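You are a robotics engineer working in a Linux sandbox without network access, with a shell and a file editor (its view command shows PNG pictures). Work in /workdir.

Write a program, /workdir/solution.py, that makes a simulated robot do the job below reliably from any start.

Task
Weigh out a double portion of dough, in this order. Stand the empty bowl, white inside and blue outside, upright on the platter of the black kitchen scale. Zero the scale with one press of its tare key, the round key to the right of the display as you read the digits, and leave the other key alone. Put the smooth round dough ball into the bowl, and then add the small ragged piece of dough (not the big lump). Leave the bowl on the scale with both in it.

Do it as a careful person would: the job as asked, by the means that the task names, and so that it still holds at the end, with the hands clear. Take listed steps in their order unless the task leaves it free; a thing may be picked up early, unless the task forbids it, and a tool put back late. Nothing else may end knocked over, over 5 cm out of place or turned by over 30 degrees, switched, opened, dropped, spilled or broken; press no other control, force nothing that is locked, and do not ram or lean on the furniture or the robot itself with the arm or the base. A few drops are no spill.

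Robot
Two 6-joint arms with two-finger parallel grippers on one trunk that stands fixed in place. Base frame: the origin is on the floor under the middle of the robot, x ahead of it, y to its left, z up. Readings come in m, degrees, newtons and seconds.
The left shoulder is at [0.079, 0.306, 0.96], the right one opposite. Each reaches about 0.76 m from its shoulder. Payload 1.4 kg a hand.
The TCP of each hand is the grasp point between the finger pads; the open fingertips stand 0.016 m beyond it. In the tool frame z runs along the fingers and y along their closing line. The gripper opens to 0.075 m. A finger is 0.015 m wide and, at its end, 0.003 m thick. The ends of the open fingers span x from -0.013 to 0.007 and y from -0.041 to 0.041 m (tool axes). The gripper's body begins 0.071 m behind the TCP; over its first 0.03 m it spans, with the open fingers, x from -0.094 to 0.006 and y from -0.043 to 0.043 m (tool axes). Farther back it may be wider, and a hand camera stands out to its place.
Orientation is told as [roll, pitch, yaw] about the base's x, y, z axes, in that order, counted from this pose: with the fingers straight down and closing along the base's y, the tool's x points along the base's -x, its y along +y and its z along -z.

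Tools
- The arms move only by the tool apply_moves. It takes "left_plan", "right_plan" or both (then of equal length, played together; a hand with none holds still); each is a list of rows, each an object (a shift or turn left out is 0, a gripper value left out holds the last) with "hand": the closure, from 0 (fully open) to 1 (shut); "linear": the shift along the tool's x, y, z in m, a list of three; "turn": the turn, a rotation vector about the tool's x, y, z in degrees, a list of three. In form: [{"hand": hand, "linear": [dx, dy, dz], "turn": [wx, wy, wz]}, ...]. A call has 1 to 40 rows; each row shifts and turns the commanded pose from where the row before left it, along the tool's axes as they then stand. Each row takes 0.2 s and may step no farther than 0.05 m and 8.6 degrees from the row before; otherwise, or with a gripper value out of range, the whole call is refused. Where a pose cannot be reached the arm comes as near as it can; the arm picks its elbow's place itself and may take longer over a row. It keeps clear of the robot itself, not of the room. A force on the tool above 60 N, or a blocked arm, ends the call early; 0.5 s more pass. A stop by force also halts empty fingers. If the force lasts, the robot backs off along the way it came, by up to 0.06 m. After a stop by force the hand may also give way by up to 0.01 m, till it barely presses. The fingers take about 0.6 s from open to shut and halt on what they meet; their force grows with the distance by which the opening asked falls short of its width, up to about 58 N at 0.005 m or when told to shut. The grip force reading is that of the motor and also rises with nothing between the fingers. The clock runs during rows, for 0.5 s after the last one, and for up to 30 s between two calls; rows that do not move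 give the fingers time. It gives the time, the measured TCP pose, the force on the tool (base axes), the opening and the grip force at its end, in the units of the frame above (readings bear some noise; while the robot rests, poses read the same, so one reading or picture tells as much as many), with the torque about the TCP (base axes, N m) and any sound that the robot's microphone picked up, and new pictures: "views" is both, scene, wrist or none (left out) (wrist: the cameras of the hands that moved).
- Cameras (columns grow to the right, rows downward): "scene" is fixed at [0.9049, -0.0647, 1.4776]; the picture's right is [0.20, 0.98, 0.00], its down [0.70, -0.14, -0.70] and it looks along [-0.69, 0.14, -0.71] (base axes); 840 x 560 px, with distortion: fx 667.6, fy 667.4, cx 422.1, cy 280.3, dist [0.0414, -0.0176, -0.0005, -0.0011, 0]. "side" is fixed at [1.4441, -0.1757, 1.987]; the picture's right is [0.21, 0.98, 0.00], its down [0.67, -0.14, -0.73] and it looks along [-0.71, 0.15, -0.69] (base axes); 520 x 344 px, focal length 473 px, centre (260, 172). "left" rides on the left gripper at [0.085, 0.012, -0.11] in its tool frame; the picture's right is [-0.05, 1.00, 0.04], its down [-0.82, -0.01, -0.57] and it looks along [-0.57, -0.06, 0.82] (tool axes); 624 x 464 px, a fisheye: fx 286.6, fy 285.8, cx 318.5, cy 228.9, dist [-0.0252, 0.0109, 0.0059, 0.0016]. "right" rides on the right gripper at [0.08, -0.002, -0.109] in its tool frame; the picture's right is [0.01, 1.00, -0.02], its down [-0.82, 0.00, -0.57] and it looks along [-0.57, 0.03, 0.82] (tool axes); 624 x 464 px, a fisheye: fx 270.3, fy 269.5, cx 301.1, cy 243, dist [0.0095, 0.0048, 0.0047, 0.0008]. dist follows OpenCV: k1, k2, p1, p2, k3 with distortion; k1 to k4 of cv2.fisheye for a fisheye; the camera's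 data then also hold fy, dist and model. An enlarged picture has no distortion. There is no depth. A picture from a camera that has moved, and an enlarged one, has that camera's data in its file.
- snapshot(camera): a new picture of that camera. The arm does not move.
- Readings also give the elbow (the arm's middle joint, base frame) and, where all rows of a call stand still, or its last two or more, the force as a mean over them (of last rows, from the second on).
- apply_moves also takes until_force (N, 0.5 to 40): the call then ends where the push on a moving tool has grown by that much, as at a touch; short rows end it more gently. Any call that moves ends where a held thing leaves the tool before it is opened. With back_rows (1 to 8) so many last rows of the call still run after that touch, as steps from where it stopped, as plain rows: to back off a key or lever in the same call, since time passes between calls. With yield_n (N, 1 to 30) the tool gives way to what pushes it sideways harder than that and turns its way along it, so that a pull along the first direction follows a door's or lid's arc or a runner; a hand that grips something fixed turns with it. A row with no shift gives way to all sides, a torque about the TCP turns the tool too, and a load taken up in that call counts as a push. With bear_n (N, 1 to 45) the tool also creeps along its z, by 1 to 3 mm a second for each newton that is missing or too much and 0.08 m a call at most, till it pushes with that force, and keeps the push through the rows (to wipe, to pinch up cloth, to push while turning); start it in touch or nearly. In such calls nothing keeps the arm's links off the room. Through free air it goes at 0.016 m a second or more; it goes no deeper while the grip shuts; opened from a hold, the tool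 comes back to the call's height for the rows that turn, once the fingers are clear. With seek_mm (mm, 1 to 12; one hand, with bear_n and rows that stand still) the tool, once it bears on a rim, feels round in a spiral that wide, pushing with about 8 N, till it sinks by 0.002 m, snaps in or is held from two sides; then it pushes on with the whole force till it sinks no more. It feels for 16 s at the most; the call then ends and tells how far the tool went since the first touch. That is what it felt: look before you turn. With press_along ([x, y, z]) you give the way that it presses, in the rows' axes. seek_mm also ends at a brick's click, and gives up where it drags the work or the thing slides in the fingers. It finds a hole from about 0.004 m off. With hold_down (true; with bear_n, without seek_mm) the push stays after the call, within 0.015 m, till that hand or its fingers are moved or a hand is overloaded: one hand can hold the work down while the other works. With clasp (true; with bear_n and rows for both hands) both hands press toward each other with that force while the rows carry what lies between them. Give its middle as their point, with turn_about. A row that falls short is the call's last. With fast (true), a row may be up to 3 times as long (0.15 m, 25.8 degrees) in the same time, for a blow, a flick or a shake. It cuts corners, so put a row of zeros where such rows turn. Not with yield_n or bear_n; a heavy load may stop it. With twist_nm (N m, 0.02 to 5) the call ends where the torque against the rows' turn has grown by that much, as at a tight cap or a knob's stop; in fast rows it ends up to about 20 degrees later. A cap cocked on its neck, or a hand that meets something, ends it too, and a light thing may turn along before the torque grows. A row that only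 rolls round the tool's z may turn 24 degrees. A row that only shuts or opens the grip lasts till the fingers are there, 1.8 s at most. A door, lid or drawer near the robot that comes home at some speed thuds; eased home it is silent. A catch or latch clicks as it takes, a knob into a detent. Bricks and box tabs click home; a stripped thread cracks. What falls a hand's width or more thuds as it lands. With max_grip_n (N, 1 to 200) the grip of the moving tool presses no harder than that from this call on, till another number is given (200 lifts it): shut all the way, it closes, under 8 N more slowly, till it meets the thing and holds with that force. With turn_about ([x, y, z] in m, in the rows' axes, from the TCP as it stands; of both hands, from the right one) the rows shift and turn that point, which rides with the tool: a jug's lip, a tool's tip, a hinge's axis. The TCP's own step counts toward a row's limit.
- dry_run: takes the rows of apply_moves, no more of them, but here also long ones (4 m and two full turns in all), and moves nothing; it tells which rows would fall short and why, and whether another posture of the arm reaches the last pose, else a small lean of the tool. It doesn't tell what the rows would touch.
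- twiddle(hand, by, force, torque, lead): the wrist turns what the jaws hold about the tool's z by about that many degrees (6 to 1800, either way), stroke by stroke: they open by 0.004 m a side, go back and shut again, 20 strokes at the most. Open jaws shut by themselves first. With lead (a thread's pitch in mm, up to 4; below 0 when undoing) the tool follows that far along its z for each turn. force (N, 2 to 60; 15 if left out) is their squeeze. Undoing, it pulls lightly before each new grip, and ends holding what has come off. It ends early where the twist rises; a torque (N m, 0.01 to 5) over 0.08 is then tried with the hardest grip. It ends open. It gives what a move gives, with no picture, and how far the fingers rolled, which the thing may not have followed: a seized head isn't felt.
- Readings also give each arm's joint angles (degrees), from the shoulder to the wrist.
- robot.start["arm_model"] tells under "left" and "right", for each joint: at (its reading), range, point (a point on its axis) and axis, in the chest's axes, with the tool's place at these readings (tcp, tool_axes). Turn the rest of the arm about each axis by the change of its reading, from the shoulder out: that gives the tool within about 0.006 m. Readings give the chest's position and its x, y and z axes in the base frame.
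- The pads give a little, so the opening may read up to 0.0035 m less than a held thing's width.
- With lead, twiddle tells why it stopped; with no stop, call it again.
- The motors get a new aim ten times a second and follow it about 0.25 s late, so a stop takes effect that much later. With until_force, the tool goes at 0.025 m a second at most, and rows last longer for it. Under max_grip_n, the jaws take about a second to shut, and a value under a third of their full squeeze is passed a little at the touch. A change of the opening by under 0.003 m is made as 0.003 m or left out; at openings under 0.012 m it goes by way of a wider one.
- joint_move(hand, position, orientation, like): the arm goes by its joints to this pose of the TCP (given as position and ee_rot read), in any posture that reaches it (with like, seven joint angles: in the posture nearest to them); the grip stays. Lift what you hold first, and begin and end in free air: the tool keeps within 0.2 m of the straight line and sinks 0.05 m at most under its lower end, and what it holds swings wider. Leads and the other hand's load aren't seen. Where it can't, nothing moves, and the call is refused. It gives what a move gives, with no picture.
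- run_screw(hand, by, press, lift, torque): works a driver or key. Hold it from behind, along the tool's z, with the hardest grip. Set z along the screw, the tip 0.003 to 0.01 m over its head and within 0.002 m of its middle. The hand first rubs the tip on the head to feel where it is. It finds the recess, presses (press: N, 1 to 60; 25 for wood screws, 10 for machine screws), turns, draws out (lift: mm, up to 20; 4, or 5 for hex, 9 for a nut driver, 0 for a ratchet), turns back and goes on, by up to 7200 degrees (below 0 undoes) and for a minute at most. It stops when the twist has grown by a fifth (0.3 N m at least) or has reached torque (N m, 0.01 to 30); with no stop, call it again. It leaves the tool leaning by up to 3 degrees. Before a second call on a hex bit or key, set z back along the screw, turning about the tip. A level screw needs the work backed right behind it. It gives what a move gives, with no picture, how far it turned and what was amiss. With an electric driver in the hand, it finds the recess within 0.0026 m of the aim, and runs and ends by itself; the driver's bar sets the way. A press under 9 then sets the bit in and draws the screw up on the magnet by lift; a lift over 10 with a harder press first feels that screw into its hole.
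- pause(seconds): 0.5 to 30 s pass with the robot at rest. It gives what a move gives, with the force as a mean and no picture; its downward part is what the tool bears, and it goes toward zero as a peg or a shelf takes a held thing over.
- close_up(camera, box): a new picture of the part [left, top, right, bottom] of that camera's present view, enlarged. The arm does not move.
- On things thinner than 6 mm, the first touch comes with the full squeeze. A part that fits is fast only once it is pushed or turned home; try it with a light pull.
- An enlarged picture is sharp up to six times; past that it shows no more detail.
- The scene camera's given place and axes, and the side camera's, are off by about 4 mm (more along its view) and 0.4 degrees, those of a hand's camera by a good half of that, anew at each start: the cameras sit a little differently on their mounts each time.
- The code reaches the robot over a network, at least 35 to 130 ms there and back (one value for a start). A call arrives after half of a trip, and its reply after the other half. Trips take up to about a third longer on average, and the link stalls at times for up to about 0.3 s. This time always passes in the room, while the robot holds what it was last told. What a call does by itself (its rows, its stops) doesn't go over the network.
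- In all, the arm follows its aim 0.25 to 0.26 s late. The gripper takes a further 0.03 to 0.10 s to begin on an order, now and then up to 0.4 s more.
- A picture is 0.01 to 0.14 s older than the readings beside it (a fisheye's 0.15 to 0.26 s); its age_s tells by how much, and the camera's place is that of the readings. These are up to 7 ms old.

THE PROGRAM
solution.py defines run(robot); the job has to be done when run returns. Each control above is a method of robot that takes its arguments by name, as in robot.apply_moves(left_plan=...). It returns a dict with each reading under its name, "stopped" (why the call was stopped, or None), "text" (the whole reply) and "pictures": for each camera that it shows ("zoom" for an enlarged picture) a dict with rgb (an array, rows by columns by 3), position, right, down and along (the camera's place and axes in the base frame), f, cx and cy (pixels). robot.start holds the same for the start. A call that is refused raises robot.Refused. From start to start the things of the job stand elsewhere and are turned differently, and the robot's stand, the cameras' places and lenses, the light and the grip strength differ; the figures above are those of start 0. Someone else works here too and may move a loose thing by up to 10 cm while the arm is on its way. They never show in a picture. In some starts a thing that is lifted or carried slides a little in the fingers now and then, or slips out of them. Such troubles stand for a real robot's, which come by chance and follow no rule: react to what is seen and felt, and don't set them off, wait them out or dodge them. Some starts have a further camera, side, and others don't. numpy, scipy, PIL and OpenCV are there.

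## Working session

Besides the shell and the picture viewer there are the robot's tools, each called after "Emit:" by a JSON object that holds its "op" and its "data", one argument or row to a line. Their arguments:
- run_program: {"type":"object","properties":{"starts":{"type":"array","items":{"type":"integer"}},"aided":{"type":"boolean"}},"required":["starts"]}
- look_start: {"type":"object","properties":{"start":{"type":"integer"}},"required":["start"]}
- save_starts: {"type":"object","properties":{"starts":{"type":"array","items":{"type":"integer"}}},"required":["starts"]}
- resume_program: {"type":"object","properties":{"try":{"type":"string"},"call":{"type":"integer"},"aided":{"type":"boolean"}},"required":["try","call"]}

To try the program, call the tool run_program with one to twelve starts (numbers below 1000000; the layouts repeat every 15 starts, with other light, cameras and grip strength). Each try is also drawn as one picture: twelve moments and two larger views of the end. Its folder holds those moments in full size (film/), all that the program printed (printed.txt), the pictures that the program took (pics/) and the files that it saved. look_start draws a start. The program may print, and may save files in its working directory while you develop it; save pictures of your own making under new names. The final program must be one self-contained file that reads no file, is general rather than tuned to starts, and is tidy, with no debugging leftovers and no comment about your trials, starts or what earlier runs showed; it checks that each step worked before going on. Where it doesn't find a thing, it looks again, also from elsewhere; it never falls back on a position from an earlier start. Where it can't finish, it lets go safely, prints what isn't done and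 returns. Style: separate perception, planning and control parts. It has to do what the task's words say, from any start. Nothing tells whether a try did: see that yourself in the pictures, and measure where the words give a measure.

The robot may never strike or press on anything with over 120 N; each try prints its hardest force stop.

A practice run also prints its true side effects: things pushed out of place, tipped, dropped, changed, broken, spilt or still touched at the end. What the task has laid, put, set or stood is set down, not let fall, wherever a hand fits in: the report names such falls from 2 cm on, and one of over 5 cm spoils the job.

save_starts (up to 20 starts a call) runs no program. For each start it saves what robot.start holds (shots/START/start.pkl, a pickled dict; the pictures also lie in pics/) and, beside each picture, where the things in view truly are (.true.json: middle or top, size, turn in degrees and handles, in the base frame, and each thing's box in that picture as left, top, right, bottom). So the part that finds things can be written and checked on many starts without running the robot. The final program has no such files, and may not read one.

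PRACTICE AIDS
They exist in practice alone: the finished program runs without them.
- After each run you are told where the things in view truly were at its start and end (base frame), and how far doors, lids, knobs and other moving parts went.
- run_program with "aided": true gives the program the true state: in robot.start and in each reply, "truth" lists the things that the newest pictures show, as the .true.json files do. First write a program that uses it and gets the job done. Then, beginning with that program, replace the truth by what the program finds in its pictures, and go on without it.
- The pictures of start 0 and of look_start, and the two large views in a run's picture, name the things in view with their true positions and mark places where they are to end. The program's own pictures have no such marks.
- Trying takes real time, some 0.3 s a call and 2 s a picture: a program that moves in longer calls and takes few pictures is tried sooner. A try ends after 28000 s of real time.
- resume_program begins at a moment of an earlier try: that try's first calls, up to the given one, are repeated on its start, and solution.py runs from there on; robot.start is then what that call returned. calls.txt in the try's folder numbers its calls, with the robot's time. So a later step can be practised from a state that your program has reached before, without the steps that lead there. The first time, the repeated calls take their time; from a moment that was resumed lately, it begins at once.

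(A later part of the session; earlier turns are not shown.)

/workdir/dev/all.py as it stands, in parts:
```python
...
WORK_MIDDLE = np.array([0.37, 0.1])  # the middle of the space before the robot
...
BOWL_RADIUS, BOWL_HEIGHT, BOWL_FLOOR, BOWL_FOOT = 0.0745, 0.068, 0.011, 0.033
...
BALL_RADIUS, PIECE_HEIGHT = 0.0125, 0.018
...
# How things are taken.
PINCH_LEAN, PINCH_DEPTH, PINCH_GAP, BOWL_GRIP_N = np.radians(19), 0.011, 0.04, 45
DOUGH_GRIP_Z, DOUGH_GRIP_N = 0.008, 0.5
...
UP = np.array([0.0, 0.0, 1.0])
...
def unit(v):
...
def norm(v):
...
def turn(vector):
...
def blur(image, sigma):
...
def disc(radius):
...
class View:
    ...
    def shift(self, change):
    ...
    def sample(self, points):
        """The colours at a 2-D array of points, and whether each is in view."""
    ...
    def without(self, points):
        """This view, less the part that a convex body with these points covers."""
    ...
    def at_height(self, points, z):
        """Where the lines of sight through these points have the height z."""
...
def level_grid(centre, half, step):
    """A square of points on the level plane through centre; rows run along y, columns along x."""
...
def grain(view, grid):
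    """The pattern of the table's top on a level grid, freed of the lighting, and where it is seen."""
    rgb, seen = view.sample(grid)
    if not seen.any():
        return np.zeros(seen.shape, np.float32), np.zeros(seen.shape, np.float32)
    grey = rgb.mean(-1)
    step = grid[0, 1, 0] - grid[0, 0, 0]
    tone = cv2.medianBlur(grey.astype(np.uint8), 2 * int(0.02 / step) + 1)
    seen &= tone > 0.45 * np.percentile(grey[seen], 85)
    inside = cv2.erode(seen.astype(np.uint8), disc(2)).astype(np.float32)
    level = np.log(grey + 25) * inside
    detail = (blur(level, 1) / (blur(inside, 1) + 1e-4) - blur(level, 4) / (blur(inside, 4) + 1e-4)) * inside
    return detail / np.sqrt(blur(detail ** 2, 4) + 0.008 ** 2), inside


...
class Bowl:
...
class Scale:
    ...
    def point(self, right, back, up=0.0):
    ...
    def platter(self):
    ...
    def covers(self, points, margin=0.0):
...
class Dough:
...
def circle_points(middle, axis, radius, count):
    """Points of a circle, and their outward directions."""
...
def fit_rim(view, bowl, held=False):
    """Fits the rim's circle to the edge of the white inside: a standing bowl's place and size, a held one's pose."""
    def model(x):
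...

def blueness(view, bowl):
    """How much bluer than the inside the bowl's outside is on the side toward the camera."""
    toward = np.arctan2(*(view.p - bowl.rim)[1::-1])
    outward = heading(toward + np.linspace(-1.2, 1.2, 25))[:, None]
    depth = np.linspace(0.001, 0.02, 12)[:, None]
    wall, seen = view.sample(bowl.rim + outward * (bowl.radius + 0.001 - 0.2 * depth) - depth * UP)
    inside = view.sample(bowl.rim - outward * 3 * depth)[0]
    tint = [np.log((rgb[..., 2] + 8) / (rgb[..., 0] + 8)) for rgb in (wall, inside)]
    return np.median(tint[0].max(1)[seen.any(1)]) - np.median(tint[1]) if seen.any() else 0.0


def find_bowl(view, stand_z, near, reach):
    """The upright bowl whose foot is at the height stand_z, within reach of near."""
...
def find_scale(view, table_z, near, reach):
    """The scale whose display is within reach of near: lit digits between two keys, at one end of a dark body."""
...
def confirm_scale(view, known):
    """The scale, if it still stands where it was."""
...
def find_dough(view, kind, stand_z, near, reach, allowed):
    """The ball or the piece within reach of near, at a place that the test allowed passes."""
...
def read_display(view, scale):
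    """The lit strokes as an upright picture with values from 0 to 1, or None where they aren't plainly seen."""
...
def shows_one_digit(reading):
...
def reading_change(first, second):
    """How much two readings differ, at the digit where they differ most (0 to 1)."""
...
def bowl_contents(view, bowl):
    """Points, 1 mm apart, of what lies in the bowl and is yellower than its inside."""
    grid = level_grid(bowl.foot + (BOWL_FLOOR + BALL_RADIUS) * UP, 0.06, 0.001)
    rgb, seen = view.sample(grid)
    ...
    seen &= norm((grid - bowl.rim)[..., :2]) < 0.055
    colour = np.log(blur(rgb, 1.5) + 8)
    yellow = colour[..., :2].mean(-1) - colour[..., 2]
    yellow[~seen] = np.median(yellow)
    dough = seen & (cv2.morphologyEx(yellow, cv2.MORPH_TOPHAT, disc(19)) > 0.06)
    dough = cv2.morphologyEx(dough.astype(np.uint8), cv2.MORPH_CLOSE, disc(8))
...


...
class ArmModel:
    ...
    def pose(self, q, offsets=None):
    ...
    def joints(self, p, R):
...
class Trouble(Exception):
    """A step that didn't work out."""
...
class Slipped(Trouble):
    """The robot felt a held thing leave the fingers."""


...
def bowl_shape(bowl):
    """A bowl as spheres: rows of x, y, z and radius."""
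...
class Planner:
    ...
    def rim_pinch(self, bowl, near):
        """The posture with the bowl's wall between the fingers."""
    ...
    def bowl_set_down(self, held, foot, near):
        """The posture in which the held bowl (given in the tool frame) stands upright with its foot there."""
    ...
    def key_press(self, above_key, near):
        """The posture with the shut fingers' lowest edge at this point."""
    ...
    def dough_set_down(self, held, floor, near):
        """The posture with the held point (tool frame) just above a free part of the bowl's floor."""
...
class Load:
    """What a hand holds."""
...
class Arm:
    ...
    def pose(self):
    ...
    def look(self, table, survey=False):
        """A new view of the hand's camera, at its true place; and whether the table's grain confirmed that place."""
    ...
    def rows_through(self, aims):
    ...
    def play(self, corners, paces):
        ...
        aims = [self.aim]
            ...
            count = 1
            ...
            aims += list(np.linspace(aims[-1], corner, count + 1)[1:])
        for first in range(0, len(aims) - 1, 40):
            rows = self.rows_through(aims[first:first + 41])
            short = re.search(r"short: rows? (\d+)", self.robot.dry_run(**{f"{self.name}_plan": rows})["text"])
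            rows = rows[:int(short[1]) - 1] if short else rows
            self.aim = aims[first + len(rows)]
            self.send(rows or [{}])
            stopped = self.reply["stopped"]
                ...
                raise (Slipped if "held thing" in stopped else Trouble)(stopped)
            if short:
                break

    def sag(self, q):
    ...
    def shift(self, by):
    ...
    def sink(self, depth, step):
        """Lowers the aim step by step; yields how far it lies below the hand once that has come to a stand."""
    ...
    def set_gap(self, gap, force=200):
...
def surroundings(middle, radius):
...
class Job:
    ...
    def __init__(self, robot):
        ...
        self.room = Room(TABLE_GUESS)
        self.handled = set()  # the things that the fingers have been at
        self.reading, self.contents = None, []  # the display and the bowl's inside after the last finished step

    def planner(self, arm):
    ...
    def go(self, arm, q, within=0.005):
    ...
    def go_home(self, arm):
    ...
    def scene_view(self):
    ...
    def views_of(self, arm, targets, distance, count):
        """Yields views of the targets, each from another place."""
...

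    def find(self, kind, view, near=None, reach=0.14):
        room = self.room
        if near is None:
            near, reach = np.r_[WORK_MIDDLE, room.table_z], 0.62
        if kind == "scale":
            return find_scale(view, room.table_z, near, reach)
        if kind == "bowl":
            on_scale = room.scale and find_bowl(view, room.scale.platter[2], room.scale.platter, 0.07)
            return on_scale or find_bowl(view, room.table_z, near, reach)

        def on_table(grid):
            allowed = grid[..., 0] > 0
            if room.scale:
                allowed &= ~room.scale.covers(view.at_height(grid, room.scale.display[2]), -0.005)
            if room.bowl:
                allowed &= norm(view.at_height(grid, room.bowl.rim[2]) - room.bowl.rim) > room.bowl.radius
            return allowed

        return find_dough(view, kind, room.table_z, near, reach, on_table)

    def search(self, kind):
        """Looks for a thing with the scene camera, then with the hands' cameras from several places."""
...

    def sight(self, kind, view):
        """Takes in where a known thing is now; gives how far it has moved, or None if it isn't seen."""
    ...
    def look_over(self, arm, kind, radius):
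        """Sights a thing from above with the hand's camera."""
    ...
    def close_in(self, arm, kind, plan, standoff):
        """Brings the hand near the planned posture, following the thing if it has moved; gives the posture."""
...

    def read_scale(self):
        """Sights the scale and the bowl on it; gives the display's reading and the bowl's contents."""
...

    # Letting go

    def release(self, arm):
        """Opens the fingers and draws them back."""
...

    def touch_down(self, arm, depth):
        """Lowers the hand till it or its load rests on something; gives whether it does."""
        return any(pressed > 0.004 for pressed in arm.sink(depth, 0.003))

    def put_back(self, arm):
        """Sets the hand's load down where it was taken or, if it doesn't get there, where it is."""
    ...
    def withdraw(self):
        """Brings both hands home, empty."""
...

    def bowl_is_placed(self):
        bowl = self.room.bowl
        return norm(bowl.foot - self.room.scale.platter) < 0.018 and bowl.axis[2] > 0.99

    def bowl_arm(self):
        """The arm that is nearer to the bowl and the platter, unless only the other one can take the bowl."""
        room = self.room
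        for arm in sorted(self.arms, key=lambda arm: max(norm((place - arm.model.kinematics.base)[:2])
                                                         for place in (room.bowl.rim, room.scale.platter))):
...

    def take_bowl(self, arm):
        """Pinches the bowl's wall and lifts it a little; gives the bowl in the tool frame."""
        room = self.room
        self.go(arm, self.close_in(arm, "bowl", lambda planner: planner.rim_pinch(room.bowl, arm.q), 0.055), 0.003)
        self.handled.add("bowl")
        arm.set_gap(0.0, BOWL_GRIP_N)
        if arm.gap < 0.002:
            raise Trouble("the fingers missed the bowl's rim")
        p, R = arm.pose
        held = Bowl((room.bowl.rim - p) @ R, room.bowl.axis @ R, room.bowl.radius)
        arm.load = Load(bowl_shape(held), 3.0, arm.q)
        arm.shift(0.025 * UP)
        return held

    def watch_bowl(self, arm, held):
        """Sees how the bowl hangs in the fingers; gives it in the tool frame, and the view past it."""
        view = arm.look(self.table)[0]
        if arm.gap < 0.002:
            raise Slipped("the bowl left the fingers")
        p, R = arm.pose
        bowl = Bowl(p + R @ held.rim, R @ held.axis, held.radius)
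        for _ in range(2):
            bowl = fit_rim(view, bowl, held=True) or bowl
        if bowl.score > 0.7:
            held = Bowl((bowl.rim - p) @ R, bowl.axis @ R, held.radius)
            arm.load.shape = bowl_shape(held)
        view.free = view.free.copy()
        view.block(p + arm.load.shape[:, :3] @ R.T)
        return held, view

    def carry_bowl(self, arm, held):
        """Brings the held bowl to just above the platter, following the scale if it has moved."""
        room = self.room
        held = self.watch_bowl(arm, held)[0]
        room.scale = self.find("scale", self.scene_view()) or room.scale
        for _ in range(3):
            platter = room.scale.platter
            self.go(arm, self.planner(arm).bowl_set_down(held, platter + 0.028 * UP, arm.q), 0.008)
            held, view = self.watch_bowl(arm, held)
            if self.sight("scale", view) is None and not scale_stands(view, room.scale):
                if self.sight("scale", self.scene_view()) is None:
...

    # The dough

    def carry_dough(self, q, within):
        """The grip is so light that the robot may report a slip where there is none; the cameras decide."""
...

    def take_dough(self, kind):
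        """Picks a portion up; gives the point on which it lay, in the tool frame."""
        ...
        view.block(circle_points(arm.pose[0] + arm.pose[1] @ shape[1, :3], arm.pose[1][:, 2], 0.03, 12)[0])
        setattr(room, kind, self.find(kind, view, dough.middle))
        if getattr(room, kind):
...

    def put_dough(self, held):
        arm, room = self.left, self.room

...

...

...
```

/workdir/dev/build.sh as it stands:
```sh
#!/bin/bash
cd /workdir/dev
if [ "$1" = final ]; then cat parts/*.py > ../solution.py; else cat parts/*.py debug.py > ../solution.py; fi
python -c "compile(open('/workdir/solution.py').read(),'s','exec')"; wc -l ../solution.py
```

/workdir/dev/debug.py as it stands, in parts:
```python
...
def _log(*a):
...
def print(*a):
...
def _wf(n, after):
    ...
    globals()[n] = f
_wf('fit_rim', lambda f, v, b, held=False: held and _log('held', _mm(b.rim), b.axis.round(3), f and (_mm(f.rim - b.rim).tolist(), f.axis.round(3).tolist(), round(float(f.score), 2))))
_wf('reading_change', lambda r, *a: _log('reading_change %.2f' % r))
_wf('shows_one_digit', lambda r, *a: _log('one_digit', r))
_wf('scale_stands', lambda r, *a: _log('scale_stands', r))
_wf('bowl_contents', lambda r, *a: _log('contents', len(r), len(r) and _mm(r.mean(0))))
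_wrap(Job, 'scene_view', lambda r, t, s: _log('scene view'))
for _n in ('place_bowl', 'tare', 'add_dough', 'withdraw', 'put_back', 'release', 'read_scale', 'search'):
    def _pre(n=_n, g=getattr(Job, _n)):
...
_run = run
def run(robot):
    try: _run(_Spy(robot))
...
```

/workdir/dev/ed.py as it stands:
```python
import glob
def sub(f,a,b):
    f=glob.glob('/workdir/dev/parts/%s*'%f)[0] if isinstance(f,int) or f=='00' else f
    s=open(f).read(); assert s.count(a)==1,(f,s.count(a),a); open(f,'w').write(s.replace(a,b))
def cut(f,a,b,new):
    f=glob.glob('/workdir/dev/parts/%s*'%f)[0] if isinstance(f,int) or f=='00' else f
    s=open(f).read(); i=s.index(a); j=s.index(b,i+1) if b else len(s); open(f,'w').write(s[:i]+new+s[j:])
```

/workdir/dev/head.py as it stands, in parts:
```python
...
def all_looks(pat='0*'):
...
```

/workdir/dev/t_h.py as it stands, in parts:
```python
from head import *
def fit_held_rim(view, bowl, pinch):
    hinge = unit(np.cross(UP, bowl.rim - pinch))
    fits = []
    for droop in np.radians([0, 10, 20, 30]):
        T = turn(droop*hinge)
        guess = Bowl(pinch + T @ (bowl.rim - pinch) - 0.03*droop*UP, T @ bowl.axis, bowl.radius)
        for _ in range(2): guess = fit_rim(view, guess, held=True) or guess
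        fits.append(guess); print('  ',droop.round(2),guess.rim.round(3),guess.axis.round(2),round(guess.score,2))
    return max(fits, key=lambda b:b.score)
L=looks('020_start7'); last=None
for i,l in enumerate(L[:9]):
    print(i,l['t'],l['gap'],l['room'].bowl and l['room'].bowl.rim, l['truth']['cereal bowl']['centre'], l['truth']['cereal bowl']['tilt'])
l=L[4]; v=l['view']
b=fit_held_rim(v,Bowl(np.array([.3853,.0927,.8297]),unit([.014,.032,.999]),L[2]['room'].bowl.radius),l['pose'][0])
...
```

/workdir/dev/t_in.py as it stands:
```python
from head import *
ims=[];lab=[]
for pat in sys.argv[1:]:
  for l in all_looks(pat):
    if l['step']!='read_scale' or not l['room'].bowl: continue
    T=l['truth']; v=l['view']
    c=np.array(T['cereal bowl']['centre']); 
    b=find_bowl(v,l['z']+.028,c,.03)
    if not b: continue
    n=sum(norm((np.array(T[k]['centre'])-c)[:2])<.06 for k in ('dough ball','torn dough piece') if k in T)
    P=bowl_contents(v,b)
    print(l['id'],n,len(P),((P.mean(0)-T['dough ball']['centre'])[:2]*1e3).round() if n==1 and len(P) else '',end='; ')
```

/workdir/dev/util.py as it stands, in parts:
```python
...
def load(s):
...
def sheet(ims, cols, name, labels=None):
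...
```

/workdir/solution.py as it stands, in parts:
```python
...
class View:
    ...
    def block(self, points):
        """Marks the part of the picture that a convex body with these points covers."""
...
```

View /workdir/view/a.png

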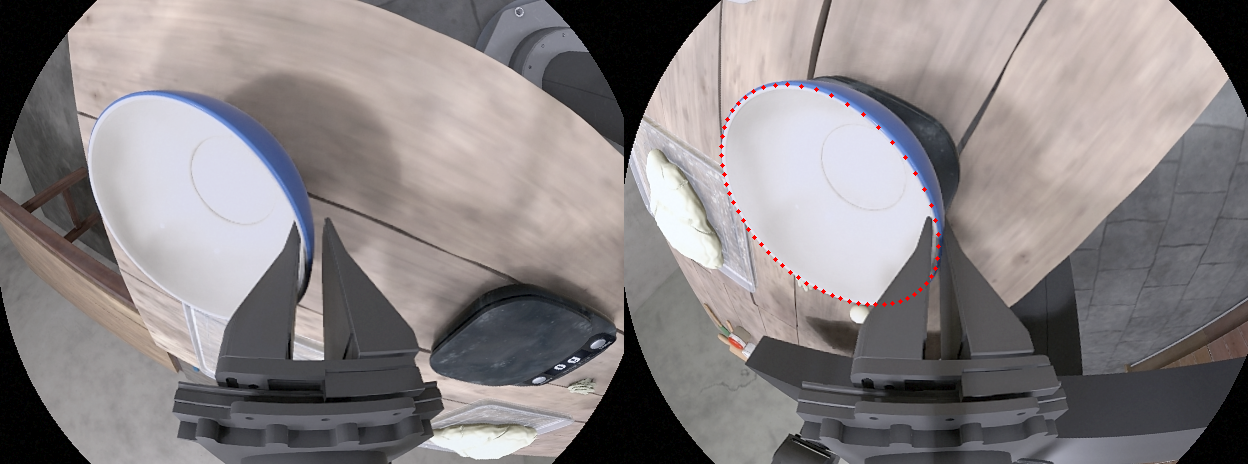

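```bash
cd /workdir/dev && cat > e2.py <<'E'
from ed import *
cut(35,'    dough = seen & (cv2',None,'''    dough = seen & (cv2.morphologyEx(yellow, cv2.MORPH_TOPHAT, disc(19)) > 0.045)
    return grid[cv2.morphologyEx(dough.astype(np.uint8), cv2.MORPH_OPEN, disc(1)) > 0]


''')
sub(30,'def blueness(','''def fit_held_rim(view, bowl, pinch):
    """The pose of a held bowl, which may have slid and drooped about the pinch."""
    fits = []
    for droop, slide in itertools.product(np.radians([0, 12, 24]), (0.0, 0.01)):
        sway = turn(droop * unit(np.cross(UP, bowl.rim - pinch)))
        guess = Bowl(pinch + sway @ (bowl.rim - pinch) - slide * UP, sway @ bowl.axis, bowl.radius)
        for _ in range(2):
            guess = fit_rim(view, guess, held=True) or guess
        fits.append(guess)
    return max(fits, key=lambda fit: fit.score - 2 * norm(fit.rim - bowl.rim))


def blueness(''')
sub('00','np.radians(19), 0.011, 0.04, 45','np.radians(20), 0.016, 0.04, 45')
sub(50,'"""The robot felt a held thing leave the fingers."""','"""A held thing was felt to move in the fingers or to leave them."""')
sub(60,'''        for first in range(0, len(aims) - 1, 40):
            rows = self.rows_through(aims[first:first + 41])
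''','''        heavy = self.load and self.load.weight > 0
        most = 3 if heavy else 40  # in short calls, a load that slides is noticed at once
        for first in range(0, len(aims) - 1, most):
            rows = self.rows_through(aims[first:first + most + 1])
''')
sub(60,'''            self.aim = aims[first + len(rows)]
''','''            self.aim, gap = aims[first + len(rows)], self.gap
''')
sub(60,'''            if short:
                break
''','''            if heavy and abs(self.gap - gap) > 0.0015:
                raise Slipped("the load slid in the fingers")
            if short:
                break
''')
cut(70,'    def find(self','    def search(','''    def find(self, kind, view, near=None, reach=0.14):
        room = self.room
        if near is None:
            near, reach = np.r_[WORK_MIDDLE, room.table_z], 0.62
        if kind == "bowl":
            on_scale = room.scale and find_bowl(view, room.scale.platter[2], room.scale.platter, 0.07)
            return on_scale or find_bowl(view, room.table_z, near, reach)
        if room.bowl:
            view = view.without(bowl_shape(room.bowl)[:, :3])
        if kind == "scale":
            return (room.scale and confirm_scale(view, room.scale)) or find_scale(view, room.table_z, near, reach)

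        def on_table(grid):
            allowed = grid[..., 0] > 0
            if room.scale:
                allowed &= ~room.scale.covers(view.at_height(grid, room.scale.display[2]), -0.005)
            return allowed

        return find_dough(view, kind, room.table_z, near, reach, on_table)

''')
cut(70,'    def read_scale(self','    # Letting go','''    def readings(self):
        """Sights the scale and its bowl from several places; yields the display's reading and the bowl's contents."""
        room = self.room
        targets = np.r_[[room.scale.point(side, 0) for side in (-0.055, -0.02, 0.02, 0.055)],
                        surroundings(room.bowl.foot + 0.025 * UP, 0.03), surroundings(room.bowl.rim, 0.055)]
        for view in self.views_of(self.left, targets, 0.24, 3):
            self.sight("bowl", view)
            if None not in (self.sight("scale", view), self.sight("bowl", view)):
                self.check_bowl()
                reading = read_display(view, room.scale)
                if reading is not None:
                    yield reading, bowl_contents(view, room.bowl)

''')
sub(70,'''    def bowl_is_placed(self):
        bowl = self.room.bowl
        return norm(bowl.foot - self.room.scale.platter) < 0.018 and bowl.axis[2] > 0.99
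''','''    def bowl_is_placed(self):
        bowl, slack = self.room.bowl, 0.018 if self.reading is None else 0.028
        return norm(bowl.foot - self.room.scale.platter) < slack and bowl.axis[2] > 0.99

    def check_bowl(self):
        if not self.bowl_is_placed():
            raise Trouble("the bowl doesn't stand in the middle of the platter")
''')
cut(70,'    def take_bowl(self','    # The dough','''    def take_bowl(self, arm):
        """Pinches the bowl's wall; gives the bowl in the tool frame."""
        room = self.room
        self.look_over(arm, "bowl", 0.06)
        self.go(arm, self.close_in(arm, "bowl", lambda planner: planner.rim_pinch(room.bowl, arm.q), 0.06), 0.003)
        arm.set_gap(0.0, BOWL_GRIP_N)
        if arm.gap < 0.002:
            raise Trouble("the fingers missed the bowl's rim")
        p, R = arm.pose
        held = Bowl((room.bowl.rim - p) @ R, room.bowl.axis @ R, room.bowl.radius)
        arm.load, room.bowl = Load(bowl_shape(held), 3.0, arm.q), None
        return held

    def watch_bowl(self, arm, held):
        """Sees how the bowl hangs in the fingers; gives it in the tool frame, and the view past it."""
        view = arm.look(self.table)[0]
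        if arm.gap < 0.002:
            raise Trouble("the bowl slipped out of the fingers")
        p, R = arm.pose
        bowl = fit_held_rim(view, Bowl(p + R @ held.rim, R @ held.axis, held.radius), p)
        if bowl.score > 0.75:
            held = Bowl((bowl.rim - p) @ R, bowl.axis @ R, held.radius)
            arm.load.shape = bowl_shape(held)
        return held, view.without(p + arm.load.shape[:, :3] @ R.T)

    def carry_bowl(self, arm, held):
        """Brings the held bowl to just above the platter, allowing for slides and for a scale that has moved."""
        room = self.room
        with contextlib.suppress(Slipped):
            arm.shift(0.025 * UP)
        held, above = self.watch_bowl(arm, held)[0], False
        for _ in range(8):
            with contextlib.suppress(Slipped):
                foot = room.scale.platter + (0.008 if above else 0.032) * UP
                self.go(arm, self.planner(arm).bowl_set_down(held, foot, arm.q), 0.005 if above else 0.008)
                if above:
                    return held
            held, view = self.watch_bowl(arm, held)
            p, R = arm.pose
            if norm((p + R @ held.foot - room.scale.platter)[:2]) < 0.025:
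                if self.sight("scale", view) is None and self.sight("scale", self.scene_view().without(
                        p + arm.load.shape[:, :3] @ R.T)) is None:
                    break
            above = norm((p + R @ held.foot - room.scale.platter)[:2]) < 0.025
        raise Trouble("the scale isn't under the bowl")

    def move_bowl(self, arm):
        held = self.take_bowl(arm)
        try:
            held = self.carry_bowl(arm, held)
            if not self.touch_down(arm, 0.045):
                raise Trouble("the bowl didn't meet the platter")
        except Trouble:
            if arm.gap > 0.002:
                self.put_back(arm)
            raise
        finally:
            p, R = arm.pose
            self.room.bowl = Bowl(p + R @ held.rim, UP, held.radius)
            self.release(arm)
        self.sight("bowl", arm.look(self.table)[0])
        self.go_home(self.right)

    def set_bowl_right(self):
        """Finds bowl and scale afresh and, unless the bowl stands on the platter, puts it there."""
        self.search("bowl")
        self.search("scale")
        if not self.bowl_is_placed():
            self.move_bowl(self.bowl_arm())

    def place_bowl(self):
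        self.set_bowl_right()
        for self.reading, self.contents in self.readings():
            return
        raise Trouble("the bowl isn't seen on the scale")

    # The tare key

    def press_key(self):
        arm, room = self.left, self.room

        def plan(planner):
            self.check_bowl()
            return planner.key_press(room.scale.tare_key + 0.006 * UP, arm.q)

        arm.set_gap(0.0)
        self.go(arm, self.close_in(arm, "scale", plan, 0.02), 0.002)
        self.handled.add("key")
        for pressed in arm.sink(0.035, 0.002):
            if self.clicked or pressed > 0.02:
                break
            self.clicked = "click" in arm.reply["text"]
        arm.shift(0.015 * UP)

    def shows_zero(self):
        for reading, self.contents in self.readings():
            if shows_one_digit(reading):
                self.reading = reading
                return True
        return False

    def tare(self):
        """Presses the key; again only if it has neither clicked nor zeroed the display."""
        if not (self.clicked or ("key" in self.handled and self.shows_zero())):
            self.press_key()
        if not self.shows_zero():
            raise Trouble("the display doesn't show zero")

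''')
sub(70,'''        self.handled = set()  # the things that the fingers have been at
''','''        self.handled = set()  # the things that the fingers have been at
        self.clicked = False
''')
sub(70,'''        return any(pressed > 0.004 for pressed in arm.sink(depth, 0.003))
''','''        for _ in range(4):
            with contextlib.suppress(Slipped):
                return arm.gap < 0.002 or any(pressed > 0.004 for pressed in arm.sink(depth, 0.003))
        return False
''')
cut(70,'        view = arm.look(self.table)[0]\n        view.free = view.free.copy()\n        view.block(circle','        setattr(room, kind, self.find(kind, view, dough','''        view = arm.look(self.table)[0]
        view = view.without(circle_points(arm.pose[0] + arm.pose[1] @ shape[1, :3], view.R[:, 2], 0.032, 12)[0])
''')
cut(70,'    def put_dough(','def run(','''    def put_dough(self, kind, held):
        arm, room = self.left, self.room

        def set_down():
            self.check_bowl()
            return self.planner(arm).dough_set_down(held, room.bowl.foot + BOWL_FLOOR * UP, arm.q)

        p, R = arm.model.pose(set_down())
        self.carry_dough(arm.model.joints(p + 0.07 * UP, R), 0.005)
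        if self.sight("bowl", arm.look(self.table)[0]) is None and self.sight("bowl", self.scene_view()) is None:
            raise Trouble("the bowl isn't under the hand")
        self.carry_dough(set_down(), 0.003)
        p, R = arm.pose
        self.release(arm)
        if kind == "ball":
            room.ball = Dough(kind, p + R @ held + 0.01 * UP, 0.0, 0.03, 0.03)

    def was_added(self, kind):
        """Whether the display has changed, and the portion is seen in the bowl or nowhere else."""
        changed = []
        for reading, contents in self.readings():
            if reading_change(self.reading, reading) > 0.45:
                changed.append((reading, contents))
                if len(contents) > len(self.contents) + 120:
                    break
        else:
            if len(changed) < 2:
                return False
            self.withdraw()
            if self.find(kind, self.scene_view()):
                return False
        self.reading, self.contents = changed[-1]
        if kind == "ball" and len(self.contents) > 120:
            self.room.ball = Dough(kind, np.median(self.contents, 0), 0.0, 0.03, 0.03)
        return True

    def add_dough(self, kind):
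        if kind in self.handled and self.was_added(kind):
            return
        if self.troubled or not getattr(self.room, kind):
            self.search(kind)
        self.put_dough(kind, self.take_dough(kind))
        if not self.was_added(kind):
            raise Trouble(f"the dough {kind} isn't in the bowl")

    def persist(self, step):
        """Does a step; after trouble the hands withdraw and it begins anew with a fresh look."""
        self.troubled = False
        for tries_left in reversed(range(6)):
            try:
                if self.troubled and self.reading is not None:
                    self.set_bowl_right()
                return step()
            except (Trouble, self.robot.Refused) as trouble:
                print(f"Trouble: {trouble}.")
                self.withdraw()
                self.troubled = True
                if not tries_left or isinstance(trouble, NotFound):
                    raise


''')
sub(70,'        self.clicked = False\n','        self.clicked = self.troubled = False\n')
sub('debug.py',"_wf('scale_stands', lambda r, *a: _log('scale_stands', r))\n","")
sub('debug.py',"_wf('fit_rim', lambda f, v, b, held=False: held and _log(","_wf('fit_held_rim', lambda f, v, b, *a: _log(")
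sub('debug.py',"'read_scale', 'search')","'readings', 'search', 'take_dough', 'put_dough', 'press_key')")
E
python e2.py && ./build.sh && python t_in.py '020*' | tr ';' '\n' | grep -v " 0 0 " | tr '\n' ';'
```

```text
1739 ../solution.py
020s1/6 0 53 ; 020s1/13 0 82 ; 020s12/12 0 13 ; 020s12/16 0 35 ; 020s12/18 0 22 ; 020s12/19 0 453 ; 020s12/22 0 5 ; 020s12/25 0 40 ; 020s12/30 1 294 [-9.  4.]; 020s12/43 2 1338 ; 020s3/20 0 57 ; 020s3/36 1 960 [ -2. -10.]; 020s3/41 2 2074 ; 020s4/9 0 561 ; 020s4/11 0 520 ; 020s4/16 0 11 ; 020s4/22 1 167 [-6.  4.]; 020s4/34 2 1664 ; 020s7/12 0 14 ; 020s7/14 0 292 ; 020s7/15 0 129 ; 020s7/16 0 219 ; 020s7/17 0 166 ; 020s7/18 0 416 ; 020s8/6 0 67 ; 020s8/14 1 455 [-4.  3.]; 020s8/19 2 1881 ; ;
```

```bash
cd /workdir/dev && cat > t_in2.py <<'E'
from head import *
ims=[];lab=[]
want='020s1/13 020s12/19 020s4/9 020s4/11 020s7/14 020s7/18 020s12/30 020s4/22 020s3/36'.split()
for l in all_looks('020*'):
    if l['id'] not in want: continue
    T=l['truth']; v=l['view']
    c=np.array(T['cereal bowl']['centre']); b=find_bowl(v,l['z']+.028,c,.03)
    g=level_grid(b.foot+(BOWL_FLOOR+BALL_RADIUS)*UP,.06,.001); rgb,seen=v.sample(g)
    col=np.log(blur(rgb,1.5)+8); y=col[...,:2].mean(-1)-col[...,2]; y-=np.median(y)
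    m=np.zeros_like(rgb,np.uint8); P=np.rint((bowl_contents(v,b)-g[0,0])/.001).astype(int); m[P[:,1],P[:,0]]=255
    ims.append(np.vstack([rgb.astype(np.uint8),np.dstack([np.clip(100+y*900,0,255).astype(np.uint8)]*3),m])); lab.append(l['id'][3:])
sheet(ims,9,'a.png',lab)
E
python t_in2.py
```

```text
(no output)
```

View /workdir/view/a.png

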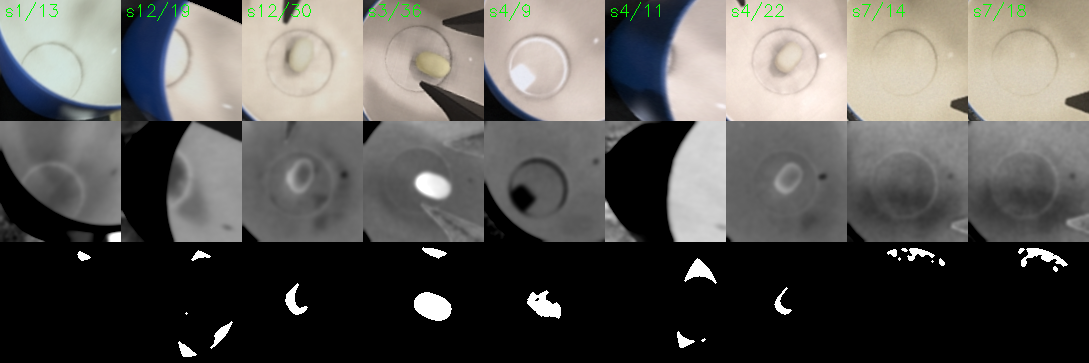

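```bash
cd /workdir/dev && python - <<'E'
from ed import *
cut(35,'    colour = np.log(blur(rgb, 1.5)',None,'''    if not seen.any():
        return grid[seen]
    colour = np.log(blur(rgb, 1.5) + 8)
    yellow = colour[..., :2].mean(-1) - colour[..., 2]
    yellow = np.where(seen, np.maximum(yellow, np.percentile(yellow[seen], 35)), np.float32(9))
    dough = seen & (cv2.morphologyEx(yellow, cv2.MORPH_TOPHAT, disc(19)) > 0.035)
    return grid[cv2.morphologyEx(dough.astype(np.uint8), cv2.MORPH_OPEN, disc(2)) > 0]


''')
E
./build.sh && python t_in.py '020*' | tr ';' '\n' | grep -v " 0 0 " | tr '\n' ';'
```

```text
1741 ../solution.py
 020s12/23 0 104 ; 020s12/25 0 28 ; 020s12/30 1 305 [-10.   4.]; 020s12/43 2 1399 ; 020s3/36 1 821 [-2. -1.]; 020s3/41 2 2138 ; 020s4/22 1 264 [-5.  2.]; 020s4/34 2 1708 ; 020s8/14 1 461 [-4.  3.]; 020s8/19 2 1911 ; ;
```

Emit:
{"op": "run_program", "data": {
  "starts": [1,7,3,6,9,11,13,2,5,10],
  "aided": true
}}

```text
start 1: the program ran to its end; ended at 216 s after 182 calls; force stops 0; side effects: none; picture: runs/021_start1/film.png
truly, at the start (base frame, m): cereal bowl middle [0.281, -0.326, 0.75], turned 104.0 degrees; scale platter top [0.293, -0.077, 0.744], turned 169.0 degrees; tare key middle [0.267, 0.034, 0.737], slid to -0.0 (shut 0.0, open 0.002); dough ball middle [0.279, 0.186, 0.729]; torn dough piece middle [0.377, 0.168, 0.724]; power key middle [0.359, 0.015, 0.737], slid to -0.0 (shut 0.0, open 0.002); kitchen scale middle [0.299, -0.047, 0.73], turned 169.0 degrees; ball tray middle [0.589, -0.326, 0.725], turned 84.0 degrees
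truly, at the end (base frame, m): cereal bowl middle [0.294, -0.07, 0.778], turned -71.0 degrees; scale platter top [0.293, -0.078, 0.744], turned 169.0 degrees; tare key middle [0.267, 0.032, 0.737], slid to -0.0 (shut 0.0, open 0.002); dough ball middle [0.293, -0.069, 0.765]; torn dough piece middle [0.314, -0.085, 0.763]; power key middle [0.359, 0.014, 0.737], slid to -0.0 (shut 0.0, open 0.002); kitchen scale middle [0.299, -0.049, 0.73], turned 169.0 degrees; ball tray middle [0.589, -0.326, 0.725], turned 84.0 degrees
truly, parts that move: tare key slides from 0 (shut) to 2 (open) mm: -0 at the start, -0 to 1.2 on the way, -0 at the end; power key slides from 0 (shut) to 2 (open) mm: -0 at the start, -0 to -0 on the way, -0 at the end
Done: the bowl stands on the zeroed scale with both portions of dough in it.

start 7: the program ran to its end; ended at 220 s after 173 calls; force stops 0; side effects: none; picture: runs/021_start7/film.png
truly, at the start (base frame, m): cereal bowl middle [0.564, -0.14, 0.749], turned 152.0 degrees; scale platter top [0.387, 0.107, 0.743], turned -129.0 degrees; tare key middle [0.277, 0.135, 0.736], slid to -0.0 (shut 0.0, open 0.002); dough ball middle [0.172, 0.234, 0.728]; torn dough piece middle [0.243, 0.303, 0.723]; power key middle [0.336, 0.208, 0.736], slid to -0.0 (shut 0.0, open 0.002); kitchen scale middle [0.364, 0.126, 0.729], turned -129.0 degrees
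truly, at the end (base frame, m): cereal bowl middle [0.392, 0.106, 0.777], turned -97.0 degrees; scale platter top [0.387, 0.107, 0.743], turned -129.0 degrees; tare key middle [0.277, 0.135, 0.736], slid to -0.0 (shut 0.0, open 0.002); dough ball middle [0.396, 0.093, 0.763]; torn dough piece middle [0.4, 0.124, 0.76]; power key middle [0.336, 0.208, 0.736], slid to -0.0 (shut 0.0, open 0.002); kitchen scale middle [0.364, 0.126, 0.729], turned -129.0 degrees
truly, parts that move: tare key slides from 0 (shut) to 2 (open) mm: -0 at the start, -0 to 1.5 on the way, -0 at the end; power key slides from 0 (shut) to 2 (open) mm: -0 at the start, -0 to -0 on the way, -0 at the end
Done: the bowl stands on the zeroed scale with both portions of dough in it.

start 3: the program ran to its end; ended at 183 s after 144 calls; force stops 0; side effects: none; picture: runs/021_start3/film.png
truly, at the start (base frame, m): cereal bowl middle [0.556, 0.033, 0.763], turned 46.0 degrees; scale platter top [0.351, 0.244, 0.757], turned -129.0 degrees; tare key middle [0.241, 0.273, 0.75], slid to -0.0 (shut 0.0, open 0.002); dough ball middle [0.142, 0.404, 0.741]; torn dough piece middle [0.222, 0.462, 0.737]; power key middle [0.301, 0.346, 0.75], slid to -0.0 (shut 0.0, open 0.002); kitchen scale middle [0.328, 0.263, 0.743], turned -129.0 degrees; dough lump middle [0.405, 0.675, 0.755]; dough tray middle [0.43, 0.656, 0.737], turned 129.0 degrees
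truly, at the end (base frame, m): cereal bowl middle [0.352, 0.243, 0.791], turned 93.0 degrees; scale platter top [0.351, 0.244, 0.757], turned -129.0 degrees; tare key middle [0.241, 0.273, 0.75], slid to -0.0 (shut 0.0, open 0.002); dough ball middle [0.361, 0.247, 0.778]; torn dough piece middle [0.341, 0.221, 0.775]; power key middle [0.301, 0.346, 0.75], slid to -0.0 (shut 0.0, open 0.002); kitchen scale middle [0.328, 0.263, 0.743], turned -129.0 degrees; dough lump middle [0.405, 0.675, 0.755]; dough tray middle [0.43, 0.656, 0.737], turned 129.0 degrees
truly, parts that move: tare key slides from 0 (shut) to 2 (open) mm: -0 at the start, -0 to 1.5 on the way, -0 at the end; power key slides from 0 (shut) to 2 (open) mm: -0 at the start, -0 to -0 on the way, -0 at the end
Done: the bowl stands on the zeroed scale with both portions of dough in it.

start 6: the program ran to its end; ended at 205 s after 159 calls; force stops 0; side effects: none; picture: runs/021_start6/film.png
truly, at the start (base frame, m): cereal bowl middle [0.522, -0.174, 0.752], turned 125.0 degrees; scale platter top [0.351, 0.112, 0.745], turned -130.0 degrees; tare key middle [0.242, 0.143, 0.739], slid to -0.0 (shut 0.0, open 0.002); dough ball middle [0.156, 0.272, 0.73]; torn dough piece middle [0.238, 0.328, 0.725]; power key middle [0.302, 0.215, 0.739], slid to -0.0 (shut 0.0, open 0.002); kitchen scale middle [0.328, 0.132, 0.732], turned -130.0 degrees; dough lump middle [0.425, 0.537, 0.744]; dough tray middle [0.45, 0.517, 0.726], turned 127.0 degrees
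truly, at the end (base frame, m): cereal bowl middle [0.353, 0.11, 0.779], turned -115.0 degrees; scale platter top [0.351, 0.112, 0.745], turned -130.0 degrees; tare key middle [0.242, 0.143, 0.739], slid to -0.0 (shut 0.0, open 0.002); dough ball middle [0.351, 0.104, 0.766]; torn dough piece middle [0.377, 0.114, 0.764]; power key middle [0.302, 0.215, 0.739], slid to -0.0 (shut 0.0, open 0.002); kitchen scale middle [0.328, 0.132, 0.732], turned -130.0 degrees; dough lump middle [0.425, 0.537, 0.744]; dough tray middle [0.45, 0.517, 0.726], turned 127.0 degrees
truly, parts that move: tare key slides from 0 (shut) to 2 (open) mm: -0 at the start, -0 to 1.5 on the way, -0 at the end; power key slides from 0 (shut) to 2 (open) mm: -0 at the start, -0 to -0 on the way, -0 at the end
Done: the bowl stands on the zeroed scale with both portions of dough in it.

start 9: the program ran to its end; ended at 280 s after 223 calls; force stops 0; side effects: none; picture: runs/021_start9/film.png
truly, at the start (base frame, m): cereal bowl middle [0.262, -0.304, 0.744], turned 97.0 degrees; scale platter top [0.339, -0.098, 0.738], turned -171.0 degrees; tare key middle [0.277, -0.002, 0.731], slid to -0.0 (shut 0.0, open 0.002); dough ball middle [0.279, 0.142, 0.723]; torn dough piece middle [0.378, 0.139, 0.718]; power key middle [0.37, 0.012, 0.731], slid to -0.0 (shut 0.0, open 0.002); kitchen scale middle [0.334, -0.068, 0.724], turned -171.0 degrees
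truly, at the end (base frame, m): cereal bowl middle [0.343, -0.096, 0.772], turned 54.0 degrees; scale platter top [0.339, -0.098, 0.738], turned -171.0 degrees; tare key middle [0.277, -0.002, 0.731], slid to -0.0 (shut 0.0, open 0.002); dough ball middle [0.335, -0.102, 0.759]; torn dough piece middle [0.351, -0.072, 0.756]; power key middle [0.37, 0.012, 0.731], slid to -0.0 (shut 0.0, open 0.002); kitchen scale middle [0.334, -0.068, 0.724], turned -171.0 degrees
truly, parts that move: tare key slides from 0 (shut) to 2 (open) mm: -0 at the start, -0 to 0.9 on the way, -0 at the end; power key slides from 0 (shut) to 2 (open) mm: -0 at the start, -0 to -0 on the way, -0 at the end
Trouble: the dough piece stayed on the table.
Done: the bowl stands on the zeroed scale with both portions of dough in it.

start 11: the program ran to its end; ended at 193 s after 140 calls; force stops 0; side effects: none; picture: runs/021_start11/film.png
truly, at the start (base frame, m): cereal bowl middle [0.488, -0.06, 0.759], turned 51.0 degrees; scale platter top [0.341, 0.231, 0.753], turned -144.0 degrees; tare key middle [0.243, 0.288, 0.746], slid to -0.0 (shut 0.0, open 0.002); dough ball middle [0.149, 0.39, 0.738]; torn dough piece middle [0.23, 0.448, 0.733]; power key middle [0.319, 0.343, 0.746], slid to -0.0 (shut 0.0, open 0.002); kitchen scale middle [0.324, 0.256, 0.739], turned -144.0 degrees; dough lump middle [0.413, 0.661, 0.751]; dough tray middle [0.439, 0.641, 0.733], turned 128.0 degrees
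truly, at the end (base frame, m): cereal bowl middle [0.339, 0.23, 0.787], turned 113.0 degrees; scale platter top [0.341, 0.231, 0.753], turned -144.0 degrees; tare key middle [0.243, 0.288, 0.746], slid to -0.0 (shut 0.0, open 0.002); dough ball middle [0.343, 0.233, 0.774]; torn dough piece middle [0.341, 0.206, 0.771]; power key middle [0.319, 0.343, 0.746], slid to -0.0 (shut 0.0, open 0.002); kitchen scale middle [0.324, 0.256, 0.739], turned -144.0 degrees; dough lump middle [0.413, 0.661, 0.751]; dough tray middle [0.439, 0.641, 0.733], turned 128.0 degrees
truly, parts that move: tare key slides from 0 (shut) to 2 (open) mm: -0 at the start, -0 to 1.5 on the way, -0 at the end; power key slides from 0 (shut) to 2 (open) mm: -0 at the start, -0 to -0 on the way, -0 at the end
Done: the bowl stands on the zeroed scale with both portions of dough in it.

start 13: the program ran to its end; ended at 213 s after 160 calls; force stops 0; side effects: none; picture: runs/021_start13/film.png
truly, at the start (base frame, m): cereal bowl middle [0.571, -0.117, 0.744], turned -122.0 degrees; scale platter top [0.388, 0.102, 0.738], turned -131.0 degrees; tare key middle [0.279, 0.134, 0.731], slid to -0.0 (shut 0.0, open 0.002); dough ball middle [0.182, 0.246, 0.722]; torn dough piece middle [0.259, 0.309, 0.718]; power key middle [0.341, 0.205, 0.731], slid to -0.0 (shut 0.0, open 0.002); kitchen scale middle [0.365, 0.121, 0.724], turned -131.0 degrees; dough lump middle [0.429, 0.533, 0.736]; dough tray middle [0.455, 0.515, 0.718], turned 132.0 degrees
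truly, at the end (base frame, m): cereal bowl middle [0.393, 0.103, 0.772], turned -32.0 degrees; scale platter top [0.388, 0.102, 0.738], turned -131.0 degrees; tare key middle [0.279, 0.134, 0.731], slid to -0.0 (shut 0.0, open 0.002); dough ball middle [0.399, 0.096, 0.758]; torn dough piece middle [0.396, 0.127, 0.755]; power key middle [0.341, 0.205, 0.731], slid to -0.0 (shut 0.0, open 0.002); kitchen scale middle [0.365, 0.121, 0.724], turned -131.0 degrees; dough lump middle [0.429, 0.533, 0.736]; dough tray middle [0.455, 0.515, 0.718], turned 132.0 degrees
truly, parts that move: tare key slides from 0 (shut) to 2 (open) mm: -0 at the start, -0 to 1.5 on the way, -0 at the end; power key slides from 0 (shut) to 2 (open) mm: -0 at the start, -0 to -0 on the way, -0 at the end
Done: the bowl stands on the zeroed scale with both portions of dough in it.

start 2: the program ran to its end; ended at 195 s after 155 calls; force stops 0; side effects: none; picture: runs/021_start2/film.png
truly, at the start (base frame, m): cereal bowl middle [0.583, -0.106, 0.759], turned 115.0 degrees; scale platter top [0.384, 0.07, 0.753], turned -147.0 degrees; tare key middle [0.288, 0.13, 0.746], slid to -0.0 (shut 0.0, open 0.002); dough ball middle [0.169, 0.208, 0.737]; torn dough piece middle [0.242, 0.276, 0.733]; power key middle [0.366, 0.182, 0.746], slid to -0.0 (shut 0.0, open 0.002); kitchen scale middle [0.367, 0.095, 0.739], turned -147.0 degrees; dough lump middle [0.397, 0.51, 0.751]; dough tray middle [0.425, 0.494, 0.733], turned 136.0 degrees
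truly, at the end (base frame, m): cereal bowl middle [0.389, 0.069, 0.787], turned 162.0 degrees; scale platter top [0.384, 0.07, 0.753], turned -147.0 degrees; tare key middle [0.288, 0.13, 0.746], slid to -0.0 (shut 0.0, open 0.002); dough ball middle [0.387, 0.073, 0.774]; torn dough piece middle [0.4, 0.045, 0.771]; power key middle [0.366, 0.182, 0.746], slid to -0.0 (shut 0.0, open 0.002); kitchen scale middle [0.367, 0.095, 0.739], turned -147.0 degrees; dough lump middle [0.397, 0.51, 0.751]; dough tray middle [0.425, 0.494, 0.733], turned 136.0 degrees
truly, parts that move: tare key slides from 0 (shut) to 2 (open) mm: -0 at the start, -0 to 1.5 on the way, -0 at the end; power key slides from 0 (shut) to 2 (open) mm: -0 at the start, -0 to -0 on the way, -0 at the end
Done: the bowl stands on the zeroed scale with both portions of dough in it.

start 5: the program ran to its end; ended at 191 s after 140 calls; force stops 0; side effects: none; picture: runs/021_start5/film.png
truly, at the start (base frame, m): cereal bowl middle [0.481, -0.076, 0.758], turned -134.0 degrees; scale platter top [0.375, 0.173, 0.751], turned -129.0 degrees; tare key middle [0.265, 0.201, 0.744], slid to -0.0 (shut 0.0, open 0.002); dough ball middle [0.176, 0.33, 0.736]; torn dough piece middle [0.258, 0.386, 0.731]; power key middle [0.324, 0.275, 0.744], slid to -0.0 (shut 0.0, open 0.002); kitchen scale middle [0.352, 0.192, 0.737], turned -129.0 degrees; dough lump middle [0.445, 0.595, 0.749]
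truly, at the end (base frame, m): cereal bowl middle [0.373, 0.174, 0.785], turned -144.0 degrees; scale platter top [0.375, 0.173, 0.751], turned -129.0 degrees; tare key middle [0.265, 0.201, 0.744], slid to -0.0 (shut 0.0, open 0.002); dough ball middle [0.378, 0.167, 0.772]; torn dough piece middle [0.374, 0.199, 0.768]; power key middle [0.324, 0.275, 0.744], slid to -0.0 (shut 0.0, open 0.002); kitchen scale middle [0.352, 0.192, 0.737], turned -129.0 degrees; dough lump middle [0.445, 0.595, 0.749]
truly, parts that move: tare key slides from 0 (shut) to 2 (open) mm: -0 at the start, -0 to 1.5 on the way, -0 at the end; power key slides from 0 (shut) to 2 (open) mm: -0 at the start, -0 to -0 on the way, -0 at the end
Done: the bowl stands on the zeroed scale with both portions of dough in it.

start 10: the program ran to its end; ended at 251 s after 229 calls; force stops 0; side effects: none; picture: runs/021_start10/film.png
truly, at the start (base frame, m): cereal bowl middle [0.358, -0.356, 0.75], turned -165.0 degrees; scale platter top [0.332, -0.094, 0.744], turned 175.0 degrees; tare key middle [0.294, 0.013, 0.737], slid to -0.0 (shut 0.0, open 0.002); dough ball middle [0.264, 0.154, 0.728]; torn dough piece middle [0.363, 0.155, 0.724]; power key middle [0.388, 0.005, 0.737], slid to -0.0 (shut 0.0, open 0.002); kitchen scale middle [0.334, -0.064, 0.73], turned 175.0 degrees
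truly, at the end (base frame, m): cereal bowl middle [0.338, -0.092, 0.778], turned -150.0 degrees; scale platter top [0.332, -0.094, 0.744], turned 175.0 degrees; tare key middle [0.294, 0.013, 0.737], slid to -0.0 (shut 0.0, open 0.002); dough ball middle [0.329, -0.099, 0.765]; torn dough piece middle [0.354, -0.073, 0.761]; power key middle [0.388, 0.005, 0.737], slid to -0.0 (shut 0.0, open 0.002); kitchen scale middle [0.334, -0.064, 0.73], turned 175.0 degrees
truly, parts that move: tare key slides from 0 (shut) to 2 (open) mm: -0 at the start, -0 to 1.5 on the way, -0 at the end; power key slides from 0 (shut) to 2 (open) mm: -0 at the start, -0 to -0 on the way, -0 at the end
Trouble: there is no room for the hand to set the bowl down.
Done: the bowl stands on the zeroed scale with both portions of dough in it.
```

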